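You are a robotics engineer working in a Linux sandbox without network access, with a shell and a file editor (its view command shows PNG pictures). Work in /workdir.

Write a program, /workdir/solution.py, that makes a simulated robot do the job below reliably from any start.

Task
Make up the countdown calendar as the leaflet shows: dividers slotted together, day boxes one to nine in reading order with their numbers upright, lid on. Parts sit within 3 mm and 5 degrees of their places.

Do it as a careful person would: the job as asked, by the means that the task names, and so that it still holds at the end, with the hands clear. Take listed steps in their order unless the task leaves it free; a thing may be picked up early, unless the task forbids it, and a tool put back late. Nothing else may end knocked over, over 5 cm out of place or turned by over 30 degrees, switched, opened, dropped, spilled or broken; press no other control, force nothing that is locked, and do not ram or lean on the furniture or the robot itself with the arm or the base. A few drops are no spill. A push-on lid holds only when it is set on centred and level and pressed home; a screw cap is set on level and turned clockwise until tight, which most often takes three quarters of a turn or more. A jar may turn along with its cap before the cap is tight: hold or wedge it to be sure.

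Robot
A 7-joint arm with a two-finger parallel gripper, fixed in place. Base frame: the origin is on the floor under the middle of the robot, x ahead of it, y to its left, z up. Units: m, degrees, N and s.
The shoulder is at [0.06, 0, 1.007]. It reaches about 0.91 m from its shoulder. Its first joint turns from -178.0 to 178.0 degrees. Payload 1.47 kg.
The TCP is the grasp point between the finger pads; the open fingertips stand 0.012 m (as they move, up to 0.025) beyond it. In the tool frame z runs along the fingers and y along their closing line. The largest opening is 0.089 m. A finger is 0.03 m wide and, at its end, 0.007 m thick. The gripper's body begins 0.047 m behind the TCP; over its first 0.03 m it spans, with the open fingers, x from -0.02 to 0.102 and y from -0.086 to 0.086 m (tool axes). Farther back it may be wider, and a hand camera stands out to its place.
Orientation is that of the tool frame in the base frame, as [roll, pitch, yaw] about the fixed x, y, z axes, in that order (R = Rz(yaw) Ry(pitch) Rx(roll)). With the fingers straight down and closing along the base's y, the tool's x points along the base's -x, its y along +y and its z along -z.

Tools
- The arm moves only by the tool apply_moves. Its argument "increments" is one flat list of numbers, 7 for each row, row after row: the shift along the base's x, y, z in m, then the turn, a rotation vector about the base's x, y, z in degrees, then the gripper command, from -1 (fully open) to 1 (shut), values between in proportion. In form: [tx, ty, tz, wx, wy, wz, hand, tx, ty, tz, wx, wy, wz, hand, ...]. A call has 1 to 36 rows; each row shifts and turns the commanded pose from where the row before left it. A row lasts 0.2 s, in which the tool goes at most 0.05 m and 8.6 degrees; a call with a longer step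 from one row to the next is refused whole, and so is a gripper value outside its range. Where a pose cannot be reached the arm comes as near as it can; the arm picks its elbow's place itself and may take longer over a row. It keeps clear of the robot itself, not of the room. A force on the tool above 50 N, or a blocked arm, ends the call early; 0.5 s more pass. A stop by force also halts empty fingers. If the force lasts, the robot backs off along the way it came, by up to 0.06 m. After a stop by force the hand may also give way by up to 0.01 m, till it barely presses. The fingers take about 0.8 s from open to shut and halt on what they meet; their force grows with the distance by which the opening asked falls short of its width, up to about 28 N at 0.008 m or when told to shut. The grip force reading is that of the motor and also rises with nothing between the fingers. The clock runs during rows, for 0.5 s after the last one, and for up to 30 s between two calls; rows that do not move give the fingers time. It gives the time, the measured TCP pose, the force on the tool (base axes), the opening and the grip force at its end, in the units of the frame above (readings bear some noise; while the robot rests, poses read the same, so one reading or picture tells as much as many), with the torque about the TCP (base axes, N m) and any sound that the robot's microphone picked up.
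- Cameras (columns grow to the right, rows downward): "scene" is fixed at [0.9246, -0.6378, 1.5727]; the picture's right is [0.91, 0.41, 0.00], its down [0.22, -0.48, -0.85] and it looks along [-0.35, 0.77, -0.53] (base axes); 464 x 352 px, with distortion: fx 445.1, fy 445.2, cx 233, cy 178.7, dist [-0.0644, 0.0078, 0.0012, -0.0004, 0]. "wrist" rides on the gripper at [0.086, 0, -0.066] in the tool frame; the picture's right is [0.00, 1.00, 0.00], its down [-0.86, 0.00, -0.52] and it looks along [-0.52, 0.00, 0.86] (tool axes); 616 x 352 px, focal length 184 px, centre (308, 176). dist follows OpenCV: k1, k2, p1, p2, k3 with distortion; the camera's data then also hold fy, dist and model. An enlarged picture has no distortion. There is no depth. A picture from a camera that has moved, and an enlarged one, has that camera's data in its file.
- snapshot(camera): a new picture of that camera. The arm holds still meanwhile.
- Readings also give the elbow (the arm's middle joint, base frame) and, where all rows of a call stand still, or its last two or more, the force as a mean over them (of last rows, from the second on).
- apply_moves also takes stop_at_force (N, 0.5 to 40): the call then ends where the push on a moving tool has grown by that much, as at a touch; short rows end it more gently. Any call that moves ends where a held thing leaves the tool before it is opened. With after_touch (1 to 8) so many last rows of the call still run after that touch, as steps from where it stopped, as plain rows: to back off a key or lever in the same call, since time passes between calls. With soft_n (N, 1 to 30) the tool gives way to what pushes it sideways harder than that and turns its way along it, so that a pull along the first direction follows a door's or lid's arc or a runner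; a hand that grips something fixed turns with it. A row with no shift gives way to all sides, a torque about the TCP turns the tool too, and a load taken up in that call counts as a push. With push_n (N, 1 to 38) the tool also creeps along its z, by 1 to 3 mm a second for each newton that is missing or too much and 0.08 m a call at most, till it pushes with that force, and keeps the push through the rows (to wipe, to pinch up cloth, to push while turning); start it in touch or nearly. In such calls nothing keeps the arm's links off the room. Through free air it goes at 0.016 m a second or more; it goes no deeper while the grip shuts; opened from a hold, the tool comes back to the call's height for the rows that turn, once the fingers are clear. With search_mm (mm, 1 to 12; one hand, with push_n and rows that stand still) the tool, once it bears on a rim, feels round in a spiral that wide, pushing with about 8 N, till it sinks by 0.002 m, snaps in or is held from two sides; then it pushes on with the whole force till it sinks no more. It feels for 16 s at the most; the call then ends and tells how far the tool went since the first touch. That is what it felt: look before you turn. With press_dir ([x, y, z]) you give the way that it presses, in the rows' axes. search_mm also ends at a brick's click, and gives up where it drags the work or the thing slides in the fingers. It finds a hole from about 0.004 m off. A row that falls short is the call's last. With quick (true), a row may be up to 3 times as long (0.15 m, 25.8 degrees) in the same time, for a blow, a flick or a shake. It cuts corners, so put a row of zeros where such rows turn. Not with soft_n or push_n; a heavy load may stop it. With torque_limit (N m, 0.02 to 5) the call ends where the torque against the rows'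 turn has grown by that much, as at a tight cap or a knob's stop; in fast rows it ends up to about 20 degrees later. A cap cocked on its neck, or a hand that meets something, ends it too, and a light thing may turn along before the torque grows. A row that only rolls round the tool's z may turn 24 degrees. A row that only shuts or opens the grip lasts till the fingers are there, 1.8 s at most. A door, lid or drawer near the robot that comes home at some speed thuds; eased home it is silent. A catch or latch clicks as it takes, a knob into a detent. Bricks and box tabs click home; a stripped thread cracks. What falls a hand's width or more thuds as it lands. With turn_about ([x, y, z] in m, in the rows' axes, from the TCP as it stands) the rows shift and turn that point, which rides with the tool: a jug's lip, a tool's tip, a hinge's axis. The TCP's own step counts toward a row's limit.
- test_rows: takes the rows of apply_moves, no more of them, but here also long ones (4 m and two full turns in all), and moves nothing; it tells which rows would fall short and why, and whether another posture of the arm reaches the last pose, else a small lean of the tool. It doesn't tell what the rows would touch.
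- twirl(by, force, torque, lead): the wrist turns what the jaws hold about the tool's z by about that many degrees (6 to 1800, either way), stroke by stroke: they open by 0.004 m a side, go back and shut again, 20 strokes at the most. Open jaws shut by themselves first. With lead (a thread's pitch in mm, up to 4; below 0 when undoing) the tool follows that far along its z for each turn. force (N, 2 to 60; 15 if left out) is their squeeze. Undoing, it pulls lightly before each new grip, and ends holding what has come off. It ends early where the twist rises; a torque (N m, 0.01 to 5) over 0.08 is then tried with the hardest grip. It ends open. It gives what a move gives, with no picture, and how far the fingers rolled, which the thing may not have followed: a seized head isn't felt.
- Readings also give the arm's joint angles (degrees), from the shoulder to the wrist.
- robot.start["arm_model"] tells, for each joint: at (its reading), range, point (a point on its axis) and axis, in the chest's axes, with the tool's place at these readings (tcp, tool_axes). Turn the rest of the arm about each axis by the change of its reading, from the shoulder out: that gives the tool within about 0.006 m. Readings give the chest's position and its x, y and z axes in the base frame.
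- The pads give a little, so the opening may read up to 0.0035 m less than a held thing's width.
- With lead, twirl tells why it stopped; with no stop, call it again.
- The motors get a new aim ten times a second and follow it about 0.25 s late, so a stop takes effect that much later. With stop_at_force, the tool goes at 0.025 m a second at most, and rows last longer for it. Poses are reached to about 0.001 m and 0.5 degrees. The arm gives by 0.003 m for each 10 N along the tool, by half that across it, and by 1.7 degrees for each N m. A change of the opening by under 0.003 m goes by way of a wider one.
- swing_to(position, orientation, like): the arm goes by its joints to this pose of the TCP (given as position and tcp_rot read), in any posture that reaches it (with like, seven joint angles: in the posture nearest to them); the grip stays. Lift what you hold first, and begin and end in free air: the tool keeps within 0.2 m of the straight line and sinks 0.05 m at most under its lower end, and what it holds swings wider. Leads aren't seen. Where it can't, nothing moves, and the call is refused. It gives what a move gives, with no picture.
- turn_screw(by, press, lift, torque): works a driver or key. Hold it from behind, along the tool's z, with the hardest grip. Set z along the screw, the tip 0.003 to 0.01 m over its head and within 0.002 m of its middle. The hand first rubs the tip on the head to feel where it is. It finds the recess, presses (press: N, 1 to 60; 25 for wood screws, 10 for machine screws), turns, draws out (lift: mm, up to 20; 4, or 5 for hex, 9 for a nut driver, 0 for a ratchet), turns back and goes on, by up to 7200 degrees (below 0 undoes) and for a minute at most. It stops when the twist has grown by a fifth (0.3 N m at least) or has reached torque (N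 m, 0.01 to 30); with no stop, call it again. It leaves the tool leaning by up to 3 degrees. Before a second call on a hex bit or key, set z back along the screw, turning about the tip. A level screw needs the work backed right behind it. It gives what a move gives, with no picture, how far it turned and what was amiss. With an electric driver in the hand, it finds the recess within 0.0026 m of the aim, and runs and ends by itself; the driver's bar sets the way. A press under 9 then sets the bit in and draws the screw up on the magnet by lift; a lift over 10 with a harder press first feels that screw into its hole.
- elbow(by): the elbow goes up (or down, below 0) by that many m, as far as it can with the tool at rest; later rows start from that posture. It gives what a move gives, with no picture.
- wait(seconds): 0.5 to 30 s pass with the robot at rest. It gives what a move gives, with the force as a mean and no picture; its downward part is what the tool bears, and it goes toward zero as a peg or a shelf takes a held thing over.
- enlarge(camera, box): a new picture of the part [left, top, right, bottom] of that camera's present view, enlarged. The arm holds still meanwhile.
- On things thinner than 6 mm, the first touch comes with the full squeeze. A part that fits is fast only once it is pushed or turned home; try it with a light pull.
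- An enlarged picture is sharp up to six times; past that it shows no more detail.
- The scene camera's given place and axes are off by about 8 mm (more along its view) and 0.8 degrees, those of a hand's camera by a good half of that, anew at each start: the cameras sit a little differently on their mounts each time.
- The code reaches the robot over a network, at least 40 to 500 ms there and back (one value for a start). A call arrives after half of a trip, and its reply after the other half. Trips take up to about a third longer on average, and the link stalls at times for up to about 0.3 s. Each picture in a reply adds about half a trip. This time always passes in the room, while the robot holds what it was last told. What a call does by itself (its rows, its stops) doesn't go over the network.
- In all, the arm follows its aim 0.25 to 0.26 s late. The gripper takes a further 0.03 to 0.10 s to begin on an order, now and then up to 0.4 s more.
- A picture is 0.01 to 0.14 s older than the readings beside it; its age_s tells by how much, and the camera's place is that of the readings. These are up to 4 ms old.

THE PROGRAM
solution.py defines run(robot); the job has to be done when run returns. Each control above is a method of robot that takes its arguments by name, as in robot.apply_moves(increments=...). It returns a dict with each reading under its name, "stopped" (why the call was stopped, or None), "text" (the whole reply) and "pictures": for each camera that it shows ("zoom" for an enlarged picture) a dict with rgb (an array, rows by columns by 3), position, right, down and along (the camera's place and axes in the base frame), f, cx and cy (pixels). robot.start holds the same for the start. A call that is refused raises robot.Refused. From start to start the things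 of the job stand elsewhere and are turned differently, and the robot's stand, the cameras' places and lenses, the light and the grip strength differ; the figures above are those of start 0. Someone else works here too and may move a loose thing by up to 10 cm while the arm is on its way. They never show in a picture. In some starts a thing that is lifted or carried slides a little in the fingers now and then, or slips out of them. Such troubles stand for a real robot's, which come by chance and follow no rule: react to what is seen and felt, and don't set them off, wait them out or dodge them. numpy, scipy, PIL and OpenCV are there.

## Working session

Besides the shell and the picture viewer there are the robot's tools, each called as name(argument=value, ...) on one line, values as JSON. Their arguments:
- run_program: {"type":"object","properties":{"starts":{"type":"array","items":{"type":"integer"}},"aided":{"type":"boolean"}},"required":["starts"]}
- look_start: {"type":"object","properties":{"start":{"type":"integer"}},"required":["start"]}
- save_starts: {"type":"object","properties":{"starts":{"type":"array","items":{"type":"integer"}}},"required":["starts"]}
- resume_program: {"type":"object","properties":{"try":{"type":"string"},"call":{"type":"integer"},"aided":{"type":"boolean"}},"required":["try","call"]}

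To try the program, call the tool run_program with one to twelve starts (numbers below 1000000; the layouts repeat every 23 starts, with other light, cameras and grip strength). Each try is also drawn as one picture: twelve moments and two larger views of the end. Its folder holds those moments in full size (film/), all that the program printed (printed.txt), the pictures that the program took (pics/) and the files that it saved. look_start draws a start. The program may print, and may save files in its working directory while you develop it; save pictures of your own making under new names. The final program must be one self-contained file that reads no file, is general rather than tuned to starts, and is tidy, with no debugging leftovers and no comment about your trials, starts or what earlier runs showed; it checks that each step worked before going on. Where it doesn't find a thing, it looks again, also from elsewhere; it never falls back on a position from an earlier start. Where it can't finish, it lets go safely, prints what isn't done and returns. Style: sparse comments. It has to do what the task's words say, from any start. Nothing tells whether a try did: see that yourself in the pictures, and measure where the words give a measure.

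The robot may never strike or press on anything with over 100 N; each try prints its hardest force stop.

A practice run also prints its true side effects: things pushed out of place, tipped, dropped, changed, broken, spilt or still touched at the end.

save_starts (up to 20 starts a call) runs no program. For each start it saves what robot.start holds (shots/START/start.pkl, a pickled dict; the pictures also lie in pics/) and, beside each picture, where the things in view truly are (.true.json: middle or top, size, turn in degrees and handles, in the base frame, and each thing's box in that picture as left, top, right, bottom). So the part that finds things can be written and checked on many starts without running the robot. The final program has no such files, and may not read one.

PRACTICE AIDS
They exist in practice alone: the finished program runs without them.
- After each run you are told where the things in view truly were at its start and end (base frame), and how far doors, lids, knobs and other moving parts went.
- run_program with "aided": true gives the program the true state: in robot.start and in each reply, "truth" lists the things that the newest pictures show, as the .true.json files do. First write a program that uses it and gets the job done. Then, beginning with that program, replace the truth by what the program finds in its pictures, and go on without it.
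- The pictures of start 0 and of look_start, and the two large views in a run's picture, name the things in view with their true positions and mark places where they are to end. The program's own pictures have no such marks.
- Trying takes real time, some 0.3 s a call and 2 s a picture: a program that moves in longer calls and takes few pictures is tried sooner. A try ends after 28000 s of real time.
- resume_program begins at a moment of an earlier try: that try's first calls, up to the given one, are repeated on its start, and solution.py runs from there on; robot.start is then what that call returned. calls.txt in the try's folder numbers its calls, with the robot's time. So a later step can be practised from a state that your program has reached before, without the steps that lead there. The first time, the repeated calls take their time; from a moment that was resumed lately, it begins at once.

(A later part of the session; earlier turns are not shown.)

run_program(starts=[100,101,102,103,104,105,106,107,108,109,110,111], aided=false)

```text
start 100: the program ran to its end; ended at 1015 s after 658 calls; force stops 0; side effects: none; picture: runs/034_start100/film.png
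truly, at the start (base frame, m): calendar case middle [0.286, 0.456, 0.779], turned -45.0 degrees; divider middle [0.152, 0.626, 0.771], turned -45.0 degrees; divider middle [0.209, 0.682, 0.771], turned -45.0 degrees; divider middle [0.124, 0.598, 0.771], turned -45.0 degrees; divider middle [0.18, 0.654, 0.771], turned -45.0 degrees; day box middle [0.421, 0.337, 0.77], turned 62.0 degrees; day box middle [0.018, 0.68, 0.77], turned -63.0 degrees; day box middle [0.349, 0.609, 0.768], turned -178.0 degrees; day box middle [0.305, 0.281, 0.77], turned -84.0 degrees; day box middle [0.484, 0.113, 0.77], turned -173.0 degrees; day box middle [0.473, 0.238, 0.77], turned -141.0 degrees; day box middle [0.04, 0.472, 0.77], turned -16.0 degrees; day box middle [0.383, 0.218, 0.77], turned 25.0 degrees; day box middle [0.083, 0.774, 0.77], turned -6.0 degrees; calendar lid middle [0.586, 0.305, 0.76], turned 129.0 degrees; project board middle [0.272, 0.442, 0.744], turned -45.0 degrees
truly, at the end (base frame, m): calendar case middle [0.288, 0.457, 0.779], turned -45.0 degrees; divider middle [0.306, 0.475, 0.773], turned -45.0 degrees; divider middle [0.271, 0.44, 0.773], turned -45.0 degrees; divider middle [0.271, 0.475, 0.773], turned -135.0 degrees; divider middle [0.306, 0.44, 0.773], turned -135.0 degrees; day box middle [0.288, 0.527, 0.778], turned -45.0 degrees; day box middle [0.324, 0.492, 0.778], turned -46.0 degrees; day box middle [0.36, 0.457, 0.778], turned -45.0 degrees; day box middle [0.253, 0.493, 0.778], turned -44.0 degrees; day box middle [0.289, 0.458, 0.778], turned -45.0 degrees; day box middle [0.324, 0.422, 0.778], turned -45.0 degrees; day box middle [0.219, 0.458, 0.778], turned -45.0 degrees; day box middle [0.253, 0.421, 0.778], turned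 -45.0 degrees; day box middle [0.288, 0.388, 0.778], turned -45.0 degrees; calendar lid middle [0.288, 0.457, 0.816], turned -135.0 degrees; project board middle [0.272, 0.442, 0.744], turned -45.0 degrees
day box 9 has to be grasped anew
The calendar is made up.

start 101: the program ran to its end; ended at 3932 s after 1414 calls; force stops 0; side effects: none; picture: runs/034_start101/film.png
truly, at the start (base frame, m): calendar case middle [0.397, 0.355, 0.779], turned -45.0 degrees; divider middle [0.263, 0.525, 0.771], turned -45.0 degrees; divider middle [0.32, 0.582, 0.771], turned -45.0 degrees; divider middle [0.235, 0.497, 0.771], turned -45.0 degrees; divider middle [0.292, 0.554, 0.771], turned -45.0 degrees; day box middle [0.314, 0.254, 0.77], turned -102.0 degrees; day box middle [0.138, 0.449, 0.77], turned -75.0 degrees; day box middle [0.609, 0.329, 0.77], turned -177.0 degrees; day box middle [0.215, 0.665, 0.77], turned -133.0 degrees; day box middle [0.548, -0.035, 0.77], turned -10.0 degrees; day box middle [0.356, 0.129, 0.769], turned -151.0 degrees; day box middle [0.163, 0.612, 0.77], turned 148.0 degrees; day box middle [0.589, 0.039, 0.77], turned -61.0 degrees; day box middle [0.026, 0.569, 0.767], turned -92.0 degrees; calendar lid middle [0.729, 0.205, 0.76], turned 57.0 degrees; project board middle [0.383, 0.341, 0.744], turned -45.0 degrees
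truly, at the end (base frame, m): calendar case middle [0.398, 0.356, 0.779], turned -45.0 degrees; divider middle [0.414, 0.374, 0.773], turned -45.0 degrees; divider middle [0.381, 0.337, 0.773], turned -45.0 degrees; divider middle [0.235, 0.499, 0.771], turned -46.0 degrees; divider middle [0.342, 0.367, 0.8], turned -71.0 degrees; day box middle [0.314, 0.254, 0.77], turned -102.0 degrees; day box middle [0.138, 0.449, 0.77], turned -75.0 degrees; day box middle [0.609, 0.329, 0.77], turned -177.0 degrees; day box middle [0.548, -0.035, 0.77], turned -10.0 degrees; day box middle [0.356, 0.129, 0.769], turned -151.0 degrees; day box middle [0.589, 0.039, 0.77], turned -61.0 degrees; day box middle [0.026, 0.569, 0.767], turned -92.0 degrees; calendar lid middle [0.729, 0.205, 0.76], turned 57.0 degrees
a brown divider slipped out of the fingers
the grasp of a brown divider failed
a brown divider does not sit right
a brown divider was not found
a brown divider was not found
the fingers met something on their way to a brown divider
a brown divider was not found
a brown divider was not found
a brown divider was not found
a brown divider was not found
a brown divider was not found
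a brown divider was not found
a brown divider was not found
a brown divider was not found
a brown divider was not found
a brown divider was not found
Not done: a brown divider, a grey divider, a grey divider, day box 1, day box 2, day box 3, day box 4, day box 5, day box 6, day box 7, day box 8, day box 9, the lid.

start 102: the program ran to its end; ended at 1006 s after 624 calls; force stops 0; side effects: none; picture: runs/034_start102/film.png
truly, at the start (base frame, m): calendar case middle [0.373, 0.333, 0.779], turned -53.0 degrees; divider middle [0.187, 0.59, 0.771], turned -45.0 degrees; divider middle [0.244, 0.647, 0.771], turned -45.0 degrees; divider middle [0.159, 0.562, 0.771], turned -45.0 degrees; divider middle [0.216, 0.619, 0.771], turned -45.0 degrees; day box middle [0.407, 0.096, 0.77], turned -132.0 degrees; day box middle [0.031, 0.749, 0.762], turned -133.0 degrees; day box middle [0.526, 0.4, 0.77], turned 1.0 degrees; day box middle [0.094, 0.438, 0.77], turned -113.0 degrees; day box middle [0.544, 0.11, 0.77], turned -138.0 degrees; day box middle [0.245, 0.247, 0.77], turned -3.0 degrees; day box middle [0.017, 0.576, 0.77], turned 17.0 degrees; day box middle [0.429, 0.501, 0.77], turned 86.0 degrees; day box middle [-0.043, 0.631, 0.768], turned 99.0 degrees; calendar lid middle [0.64, 0.252, 0.76], turned -109.0 degrees; project board middle [0.308, 0.407, 0.744], turned -45.0 degrees
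truly, at the end (base frame, m): calendar case middle [0.374, 0.333, 0.779], turned -53.0 degrees; divider middle [0.394, 0.348, 0.773], turned -53.0 degrees; divider middle [0.354, 0.318, 0.773], turned -53.0 degrees; divider middle [0.359, 0.353, 0.773], turned -143.0 degrees; divider middle [0.389, 0.313, 0.773], turned -143.0 degrees; day box middle [0.384, 0.402, 0.778], turned -53.0 degrees; day box middle [0.414, 0.364, 0.778], turned -53.0 degrees; day box middle [0.444, 0.323, 0.778], turned -53.0 degrees; day box middle [0.343, 0.373, 0.778], turned -53.0 degrees; day box middle [0.373, 0.333, 0.778], turned -53.0 degrees; day box middle [0.404, 0.293, 0.778], turned -53.0 degrees; day box middle [0.304, 0.345, 0.778], turned -53.0 degrees; day box middle [0.334, 0.304, 0.778], turned -53.0 degrees; day box middle [0.365, 0.264, 0.778], turned -53.0 degrees; calendar lid middle [0.375, 0.333, 0.816], turned -53.0 degrees; project board middle [0.308, 0.407, 0.744], turned -45.0 degrees
The calendar is made up.

start 103: the program ran to its end; ended at 1086 s after 566 calls; force stops 0; side effects: none; picture: runs/034_start103/film.png
truly, at the start (base frame, m): calendar case middle [0.332, 0.397, 0.779], turned 126.0 degrees; divider middle [0.258, 0.587, 0.771], turned -44.0 degrees; divider middle [0.314, 0.644, 0.771], turned -44.0 degrees; divider middle [0.23, 0.558, 0.771], turned -44.0 degrees; divider middle [0.286, 0.616, 0.771], turned -44.0 degrees; day box middle [0.403, 0.148, 0.769], turned 4.0 degrees; day box middle [0.171, 0.684, 0.77], turned 49.0 degrees; day box middle [0.453, 0.54, 0.77], turned 146.0 degrees; day box middle [0.502, 0.333, 0.77], turned 37.0 degrees; day box middle [0.499, 0.118, 0.77], turned -131.0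 degrees; day box middle [0.584, 0.403, 0.77], turned 71.0 degrees; day box middle [0.594, 0.096, 0.77], turned 174.0 degrees; day box middle [0.124, 0.77, 0.762], turned -75.0 degrees; calendar lid middle [0.713, 0.218, 0.76], turned -83.0 degrees
truly, at the end (base frame, m): calendar case middle [0.33, 0.395, 0.779], turned 126.0 degrees; divider middle [0.31, 0.38, 0.773], turned -54.0 degrees; divider middle [0.35, 0.41, 0.773], turned -54.0 degrees; divider middle [0.345, 0.375, 0.773], turned -144.0 degrees; divider middle [0.315, 0.415, 0.773], turned -144.0 degrees; day box middle [0.318, 0.326, 0.778], turned 126.0 degrees; day box middle [0.289, 0.366, 0.778], turned 126.0 degrees; day box middle [0.261, 0.407, 0.778], turned 126.0 degrees; day box middle [0.36, 0.355, 0.778], turned 126.0 degrees; day box middle [0.329, 0.395, 0.778], turned 126.0 degrees; day box middle [0.299, 0.435, 0.778], turned 126.0 degrees; day box middle [0.399, 0.384, 0.778], turned 126.0 degrees; day box middle [0.372, 0.425, 0.778], turned 126.0 degrees; day box middle [0.34, 0.465, 0.778], turned 125.0 degrees; calendar lid middle [0.331, 0.395, 0.816], turned -54.0 degrees; project board middle [0.38, 0.404, 0.744], turned -44.0 degrees
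The calendar is made up.

start 104: the program ran to its end; ended at 877 s after 554 calls; force stops 0; side effects: none; picture: runs/034_start104/film.png
truly, at the start (base frame, m): calendar case middle [0.364, 0.466, 0.779], turned 141.0 degrees; divider middle [0.258, 0.661, 0.771], turned -45.0 degrees; divider middle [0.315, 0.718, 0.771], turned -45.0 degrees; divider middle [0.23, 0.633, 0.771], turned -45.0 degrees; divider middle [0.286, 0.689, 0.771], turned -45.0 degrees; day box middle [0.467, 0.247, 0.77], turned -38.0 degrees; day box middle [0.016, 0.647, 0.77], turned 134.0 degrees; day box middle [0.431, 0.318, 0.77], turned 81.0 degrees; day box middle [0.183, 0.479, 0.77], turned -164.0 degrees; day box middle [0.612, 0.369, 0.77], turned -141.0 degrees; day box middle [0.478, 0.638, 0.767], turned -118.0 degrees; day box middle [0.083, 0.549, 0.77], turned 18.0 degrees; day box middle [0.607, 0.473, 0.77], turned -46.0 degrees; day box middle [0.11, 0.655, 0.77], turned -90.0 degrees; calendar lid middle [0.653, 0.242, 0.76], turned -135.0 degrees; project board middle [0.378, 0.477, 0.744], turned -45.0 degrees
truly, at the end (base frame, m): calendar case middle [0.364, 0.465, 0.779], turned 142.0 degrees; divider middle [0.349, 0.445, 0.773], turned -38.0 degrees; divider middle [0.379, 0.484, 0.773], turned -38.0 degrees; divider middle [0.384, 0.45, 0.773], turned -128.0 degrees; divider middle [0.345, 0.48, 0.773], turned -129.0 degrees; day box middle [0.372, 0.395, 0.778], turned 142.0 degrees; day box middle [0.333, 0.425, 0.778], turned 141.0 degrees; day box middle [0.294, 0.457, 0.778], turned 141.0 degrees; day box middle [0.404, 0.433, 0.778], turned 142.0 degrees; day box middle [0.365, 0.465, 0.778], turned 142.0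 degrees; day box middle [0.324, 0.496, 0.778], turned 141.0 degrees; day box middle [0.433, 0.474, 0.778], turned 141.0 degrees; day box middle [0.396, 0.505, 0.778], turned 141.0 degrees; day box middle [0.357, 0.534, 0.778], turned 142.0 degrees; calendar lid middle [0.365, 0.465, 0.816], turned -38.0 degrees; project board middle [0.378, 0.477, 0.744], turned -45.0 degrees
day box 5 is no longer where it was seen
The calendar is made up.

start 105: the program ran to its end; ended at 933 s after 592 calls; force stops 0; side effects: none; picture: runs/034_start105/film.png
truly, at the start (base frame, m): calendar case middle [0.428, 0.385, 0.779], turned -45.0 degrees; divider middle [0.293, 0.555, 0.771], turned -45.0 degrees; divider middle [0.35, 0.612, 0.771], turned -45.0 degrees; divider middle [0.265, 0.527, 0.771], turned -45.0 degrees; divider middle [0.322, 0.583, 0.771], turned -45.0 degrees; day box middle [0.454, 0.178, 0.77], turned 77.0 degrees; day box middle [0.107, 0.54, 0.77], turned 9.0 degrees; day box middle [0.54, 0.269, 0.77], turned -74.0 degrees; day box middle [0.307, 0.298, 0.77], turned 163.0 degrees; day box middle [0.617, 0.067, 0.77], turned 91.0 degrees; day box middle [0.615, 0.435, 0.762], turned -43.0 degrees; day box middle [0.152, 0.472, 0.77], turned -71.0 degrees; day box middle [0.381, 0.226, 0.77], turned -72.0 degrees; day box middle [0.376, 0.732, 0.762], turned -83.0 degrees; calendar lid middle [0.716, 0.178, 0.76], turned -134.0 degrees; project board middle [0.414, 0.371, 0.744], turned -45.0 degrees
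truly, at the end (base frame, m): calendar case middle [0.428, 0.386, 0.779], turned -45.0 degrees; divider middle [0.446, 0.403, 0.773], turned -45.0 degrees; divider middle [0.411, 0.368, 0.773], turned -45.0 degrees; divider middle [0.411, 0.403, 0.773], turned -135.0 degrees; divider middle [0.446, 0.368, 0.773], turned -135.0 degrees; day box middle [0.428, 0.456, 0.778], turned -45.0 degrees; day box middle [0.463, 0.42, 0.778], turned -45.0 degrees; day box middle [0.499, 0.386, 0.778], turned -45.0 degrees; day box middle [0.392, 0.422, 0.778], turned -45.0 degrees; day box middle [0.429, 0.386, 0.778], turned -45.0 degrees; day box middle [0.463, 0.35, 0.778], turned -45.0 degrees; day box middle [0.358, 0.385, 0.778], turned -45.0 degrees; day box middle [0.392, 0.35, 0.778], turned -45.0 degrees; day box middle [0.43, 0.315, 0.778], turned -45.0 degrees; calendar lid middle [0.429, 0.385, 0.816], turned -45.0 degrees; project board middle [0.414, 0.371, 0.744], turned -45.0 degrees
The calendar is made up.

start 106: the program ran to its end; ended at 1069 s after 628 calls; force stops 0; side effects: none; picture: runs/034_start106/film.png
truly, at the start (base frame, m): calendar case middle [0.47, 0.271, 0.779], turned -44.0 degrees; divider middle [0.334, 0.439, 0.771], turned -44.0 degrees; divider middle [0.39, 0.496, 0.771], turned -44.0 degrees; divider middle [0.306, 0.411, 0.771], turned -44.0 degrees; divider middle [0.362, 0.468, 0.771], turned -44.0 degrees; day box middle [0.414, 0.148, 0.77], turned 34.0 degrees; day box middle [0.405, 0.595, 0.762], turned -77.0 degrees; day box middle [0.62, -0.08, 0.77], turned -109.0 degrees; day box middle [0.249, 0.307, 0.77], turned 140.0 degrees; day box middle [0.542, 0.005, 0.77], turned 126.0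 degrees; day box middle [0.663, 0.294, 0.768], turned 89.0 degrees; day box middle [0.123, 0.428, 0.77], turned 41.0 degrees; day box middle [0.449, 0.077, 0.77], turned 158.0 degrees; day box middle [0.172, 0.502, 0.77], turned 169.0 degrees; calendar lid middle [0.734, 0.041, 0.76], turned 0.0 degrees; card stand middle [0.348, 0.453, 0.758], turned -44.0 degrees
truly, at the end (base frame, m): calendar case middle [0.47, 0.27, 0.779], turned -45.0 degrees; divider middle [0.488, 0.288, 0.773], turned 135.0 degrees; divider middle [0.453, 0.253, 0.773], turned 135.0 degrees; divider middle [0.453, 0.288, 0.773], turned -135.0 degrees; divider middle [0.489, 0.252, 0.773], turned -135.0 degrees; day box middle [0.47, 0.342, 0.778], turned -45.0 degrees; day box middle [0.506, 0.305, 0.778], turned -45.0 degrees; day box middle [0.541, 0.271, 0.778], turned -45.0 degrees; day box middle [0.436, 0.306, 0.778], turned -45.0 degrees; day box middle [0.47, 0.27, 0.778], turned -44.0 degrees; day box middle [0.506, 0.234, 0.778], turned -45.0 degrees; day box middle [0.4, 0.271, 0.778], turned -45.0 degrees; day box middle [0.435, 0.234, 0.778], turned -45.0 degrees; day box middle [0.472, 0.201, 0.778], turned -45.0 degrees; calendar lid middle [0.471, 0.27, 0.816], turned -45.0 degrees; project board middle [0.456, 0.256, 0.744], turned -44.0 degrees
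the grasp of day box 4 failed
The calendar is made up.

start 107: the program ran to its end; ended at 1126 s after 673 calls; force stops 0; side effects: none; picture: runs/034_start107/film.png
truly, at the start (base frame, m): calendar case middle [0.538, 0.067, 0.779], turned -88.0 degrees; divider middle [0.556, 0.283, 0.771], turned -88.0 degrees; divider middle [0.636, 0.285, 0.771], turned -88.0 degrees; divider middle [0.516, 0.281, 0.771], turned -88.0 degrees; divider middle [0.596, 0.284, 0.771], turned -88.0 degrees; day box middle [0.462, -0.086, 0.77], turned 116.0 degrees; day box middle [0.4, 0.469, 0.768], turned 111.0 degrees; day box middle [0.367, 0.13, 0.77], turned 166.0 degrees; day box middle [0.377, 0.243, 0.77], turned -2.0 degrees; day box middle [0.432, -0.195, 0.77], turned 148.0 degrees; day box middle [0.61, -0.09, 0.77], turned -134.0 degrees; day box middle [0.411, 0.33, 0.77], turned 73.0 degrees; day box middle [0.385, -0.019, 0.77], turned 62.0 degrees; day box middle [0.503, 0.453, 0.77], turned 16.0 degrees; calendar lid middle [0.606, -0.305, 0.76], turned -132.0 degrees; card stand middle [0.576, 0.283, 0.758], turned -88.0 degrees
truly, at the end (base frame, m): calendar case middle [0.539, 0.066, 0.779], turned -88.0 degrees; divider middle [0.564, 0.067, 0.773], turned -89.0 degrees; divider middle [0.514, 0.065, 0.773], turned -89.0 degrees; divider middle [0.538, 0.091, 0.773], turned -178.0 degrees; divider middle [0.54, 0.041, 0.773], turned -178.0 degrees; day box middle [0.588, 0.118, 0.778], turned -89.0 degrees; day box middle [0.589, 0.067, 0.778], turned -89.0 degrees; day box middle [0.591, 0.017, 0.778], turned -88.0 degrees; day box middle [0.538, 0.116, 0.778], turned -88.0 degrees; day box middle [0.54,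 0.067, 0.778], turned -89.0 degrees; day box middle [0.539, 0.015, 0.778], turned -89.0 degrees; day box middle [0.488, 0.115, 0.778], turned -89.0 degrees; day box middle [0.489, 0.065, 0.778], turned -89.0 degrees; day box middle [0.491, 0.014, 0.778], turned -88.0 degrees; calendar lid middle [0.539, 0.065, 0.816], turned -88.0 degrees; project board middle [0.518, 0.066, 0.744], turned -88.0 degrees
The calendar is made up.

start 108: the program ran to its end; ended at 873 s after 564 calls; force stops 0; side effects: none; picture: runs/034_start108/film.png
truly, at the start (base frame, m): calendar case middle [0.39, 0.429, 0.779], turned 27.0 degrees; divider middle [0.223, 0.555, 0.771], turned -45.0 degrees; divider middle [0.279, 0.612, 0.771], turned -45.0 degrees; divider middle [0.194, 0.527, 0.771], turned -45.0 degrees; divider middle [0.251, 0.583, 0.771], turned -45.0 degrees; day box middle [0.457, 0.148, 0.77], turned 66.0 degrees; day box middle [0.006, 0.494, 0.77], turned -98.0 degrees; day box middle [0.496, 0.058, 0.77], turned 23.0 degrees; day box middle [0.165, 0.325, 0.77], turned 113.0 degrees; day box middle [0.261, 0.271, 0.77], turned -81.0 degrees; day box middle [0.57, 0.395, 0.767], turned -35.0 degrees; day box middle [0.044, 0.666, 0.766], turned -21.0 degrees; day box middle [0.448, 0.24, 0.77], turned 72.0 degrees; day box middle [0.141, 0.681, 0.77], turned -177.0 degrees; calendar lid middle [0.683, 0.235, 0.76], turned 75.0 degrees; project board middle [0.343, 0.371, 0.744], turned -45.0 degrees
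truly, at the end (base frame, m): calendar case middle [0.39, 0.431, 0.779], turned 27.0 degrees; divider middle [0.379, 0.453, 0.773], turned -153.0 degrees; divider middle [0.401, 0.409, 0.773], turned -153.0 degrees; divider middle [0.368, 0.419, 0.773], turned -63.0 degrees; divider middle [0.412, 0.443, 0.773], turned -63.0 degrees; day box middle [0.323, 0.454, 0.778], turned 27.0 degrees; day box middle [0.367, 0.475, 0.778], turned 27.0 degrees; day box middle [0.413, 0.498, 0.778], turned 27.0 degrees; day box middle [0.346, 0.408, 0.778], turned 27.0 degrees; day box middle [0.39, 0.43, 0.778], turned 26.0 degrees; day box middle [0.435, 0.453, 0.778], turned 27.0 degrees; day box middle [0.368, 0.363, 0.778], turned 26.0 degrees; day box middle [0.412, 0.386, 0.778], turned 26.0 degrees; day box middle [0.457, 0.409, 0.778], turned 27.0 degrees; calendar lid middle [0.391, 0.43, 0.816], turned -153.0 degrees; project board middle [0.343, 0.371, 0.744], turned -45.0 degrees
The calendar is made up.

start 109: the program ran to its end; ended at 1113 s after 618 calls; force stops 0; side effects: none; picture: runs/034_start109/film.png
truly, at the start (base frame, m): calendar case middle [0.534, 0.209, 0.779], turned -45.0 degrees; divider middle [0.4, 0.378, 0.771], turned -45.0 degrees; divider middle [0.456, 0.435, 0.771], turned -45.0 degrees; divider middle [0.371, 0.35, 0.771], turned -45.0 degrees; divider middle [0.428, 0.407, 0.771], turned -45.0 degrees; day box middle [0.389, 0.089, 0.769], turned -97.0 degrees; day box middle [0.364, 0.518, 0.77], turned 178.0 degrees; day box middle [0.733, 0.197, 0.77], turned 33.0 degrees; day box middle [0.571, 0.391, 0.768], turned -117.0 degrees; day box middle [0.686, -0.184, 0.77], turned 66.0 degrees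; day box middle [0.679, 0.274, 0.769], turned 34.0 degrees; day box middle [0.212, 0.407, 0.77], turned -92.0 degrees; day box middle [0.465, 0.044, 0.77], turned -36.0 degrees; day box middle [0.247, 0.508, 0.767], turned -91.0 degrees; calendar lid middle [0.798, 0.038, 0.76], turned 149.0 degrees; project board middle [0.52, 0.194, 0.744], turned -45.0 degrees
truly, at the end (base frame, m): calendar case middle [0.534, 0.208, 0.779], turned -45.0 degrees; divider middle [0.552, 0.225, 0.773], turned 135.0 degrees; divider middle [0.516, 0.19, 0.773], turned 135.0 degrees; divider middle [0.516, 0.226, 0.773], turned -135.0 degrees; divider middle [0.552, 0.19, 0.773], turned -135.0 degrees; day box middle [0.535, 0.279, 0.778], turned -45.0 degrees; day box middle [0.57, 0.244, 0.778], turned -45.0 degrees; day box middle [0.604, 0.208, 0.778], turned -45.0 degrees; day box middle [0.498, 0.244, 0.778], turned -45.0 degrees; day box middle [0.534, 0.21, 0.778], turned -45.0 degrees; day box middle [0.57, 0.173, 0.778], turned -45.0 degrees; day box middle [0.464, 0.207, 0.778], turned -45.0 degrees; day box middle [0.498, 0.172, 0.778], turned -44.0 degrees; day box middle [0.534, 0.137, 0.778], turned -45.0 degrees; calendar lid middle [0.535, 0.207, 0.816], turned 135.0 degrees; project board middle [0.52, 0.194, 0.744], turned -45.0 degrees
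The calendar is made up.

start 110: the program ran to its end; ended at 1138 s after 631 calls; force stops 0; side effects: none; picture: runs/034_start110/film.png
truly, at the start (base frame, m): calendar case middle [0.353, 0.567, 0.779], turned -39.0 degrees; divider middle [0.186, 0.663, 0.771], turned -44.0 degrees; divider middle [0.242, 0.72, 0.771], turned -44.0 degrees; divider middle [0.158, 0.634, 0.771], turned -44.0 degrees; divider middle [0.214, 0.691, 0.771], turned -44.0 degrees; day box middle [0.481, 0.42, 0.77], turned 176.0 degrees; day box middle [-0.011, 0.592, 0.77], turned -176.0 degrees; day box middle [0.415, 0.367, 0.77], turned -176.0 degrees; day box middle [0.03, 0.511, 0.768], turned -59.0 degrees; day box middle [0.294, 0.356, 0.77], turned 48.0 degrees; day box middle [0.167, 0.407, 0.77], turned -70.0 degrees; day box middle [0.001, 0.701, 0.77], turned 41.0 degrees; day box middle [0.506, 0.137, 0.77], turned 93.0 degrees; day box middle [0.116, 0.471, 0.77], turned 18.0 degrees; calendar lid middle [0.633, 0.309, 0.76], turned -83.0 degrees
truly, at the end (base frame, m): calendar case middle [0.354, 0.567, 0.779], turned -40.0 degrees; divider middle [0.37, 0.586, 0.773], turned -40.0 degrees; divider middle [0.338, 0.548, 0.773], turned -40.0 degrees; divider middle [0.335, 0.583, 0.773], turned -130.0 degrees; divider middle [0.373, 0.551, 0.773], turned -130.0 degrees; day box middle [0.348, 0.638, 0.778], turned -40.0 degrees; day box middle [0.386, 0.607, 0.778], turned -39.0 degrees; day box middle [0.424, 0.573, 0.778], turned -39.0 degrees; day box middle [0.314, 0.599, 0.778], turned -40.0 degrees; day box middle [0.354, 0.566, 0.778], turned -40.0 degrees; day box middle [0.393, 0.534, 0.778], turned -40.0 degrees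; day box middle [0.285, 0.561, 0.778], turned -40.0 degrees; day box middle [0.323, 0.528, 0.778], turned -40.0 degrees; day box middle [0.359, 0.497, 0.778], turned -40.0 degrees; calendar lid middle [0.354, 0.568, 0.816], turned -40.0 degrees; project board middle [0.309, 0.48, 0.744], turned -44.0 degrees
day box 7 slipped out of the fingers
the lid slipped out of the fingers
The calendar is made up.

start 111: the program ran to its end; ended at 1024 s after 586 calls; force stops 0; side effects: none; picture: runs/034_start111/film.png
truly, at the start (base frame, m): calendar case middle [0.38, 0.391, 0.779], turned -131.0 degrees; divider middle [0.293, 0.626, 0.771], turned -45.0 degrees; divider middle [0.35, 0.682, 0.771], turned -45.0 degrees; divider middle [0.265, 0.598, 0.771], turned -45.0 degrees; divider middle [0.322, 0.654, 0.771], turned -45.0 degrees; day box middle [0.511, 0.199, 0.77], turned 87.0 degrees; day box middle [0.211, 0.422, 0.77], turned 69.0 degrees; day box middle [0.472, 0.489, 0.77], turned 104.0 degrees; day box middle [0.533, 0.076, 0.768], turned -126.0 degrees; day box middle [0.528, 0.327, 0.77], turned -29.0 degrees; day box middle [0.16, 0.684, 0.77], turned 43.0 degrees; day box middle [0.44, 0.245, 0.77], turned -120.0 degrees; day box middle [0.241, 0.762, 0.77], turned -82.0 degrees; calendar lid middle [0.72, 0.28, 0.76], turned -73.0 degrees; project board middle [0.414, 0.442, 0.744], turned -45.0 degrees
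truly, at the end (base frame, m): calendar case middle [0.38, 0.392, 0.779], turned -131.0 degrees; divider middle [0.399, 0.376, 0.773], turned -131.0 degrees; divider middle [0.361, 0.408, 0.773], turned -131.0 degrees; divider middle [0.396, 0.411, 0.773], turned -41.0 degrees; divider middle [0.365, 0.373, 0.773], turned -41.0 degrees; day box middle [0.45, 0.397, 0.778], turned -131.0 degrees; day box middle [0.418, 0.358, 0.778], turned -131.0 degrees; day box middle [0.385, 0.322, 0.778], turned -131.0 degrees; day box middle [0.413, 0.43, 0.778], turned -131.0 degrees; day box middle [0.381, 0.392, 0.778], turned -131.0 degrees; day box middle [0.347, 0.354, 0.778], turned -131.0 degrees; day box middle [0.375, 0.461, 0.778], turned -131.0 degrees; day box middle [0.342, 0.425, 0.778], turned -131.0 degrees; day box middle [0.31, 0.387, 0.778], turned -131.0 degrees; calendar lid middle [0.381, 0.392, 0.816], turned -41.0 degrees; project board middle [0.414, 0.442, 0.744], turned -45.0 degrees
day box 9 has to be grasped anew
The calendar is made up.
```

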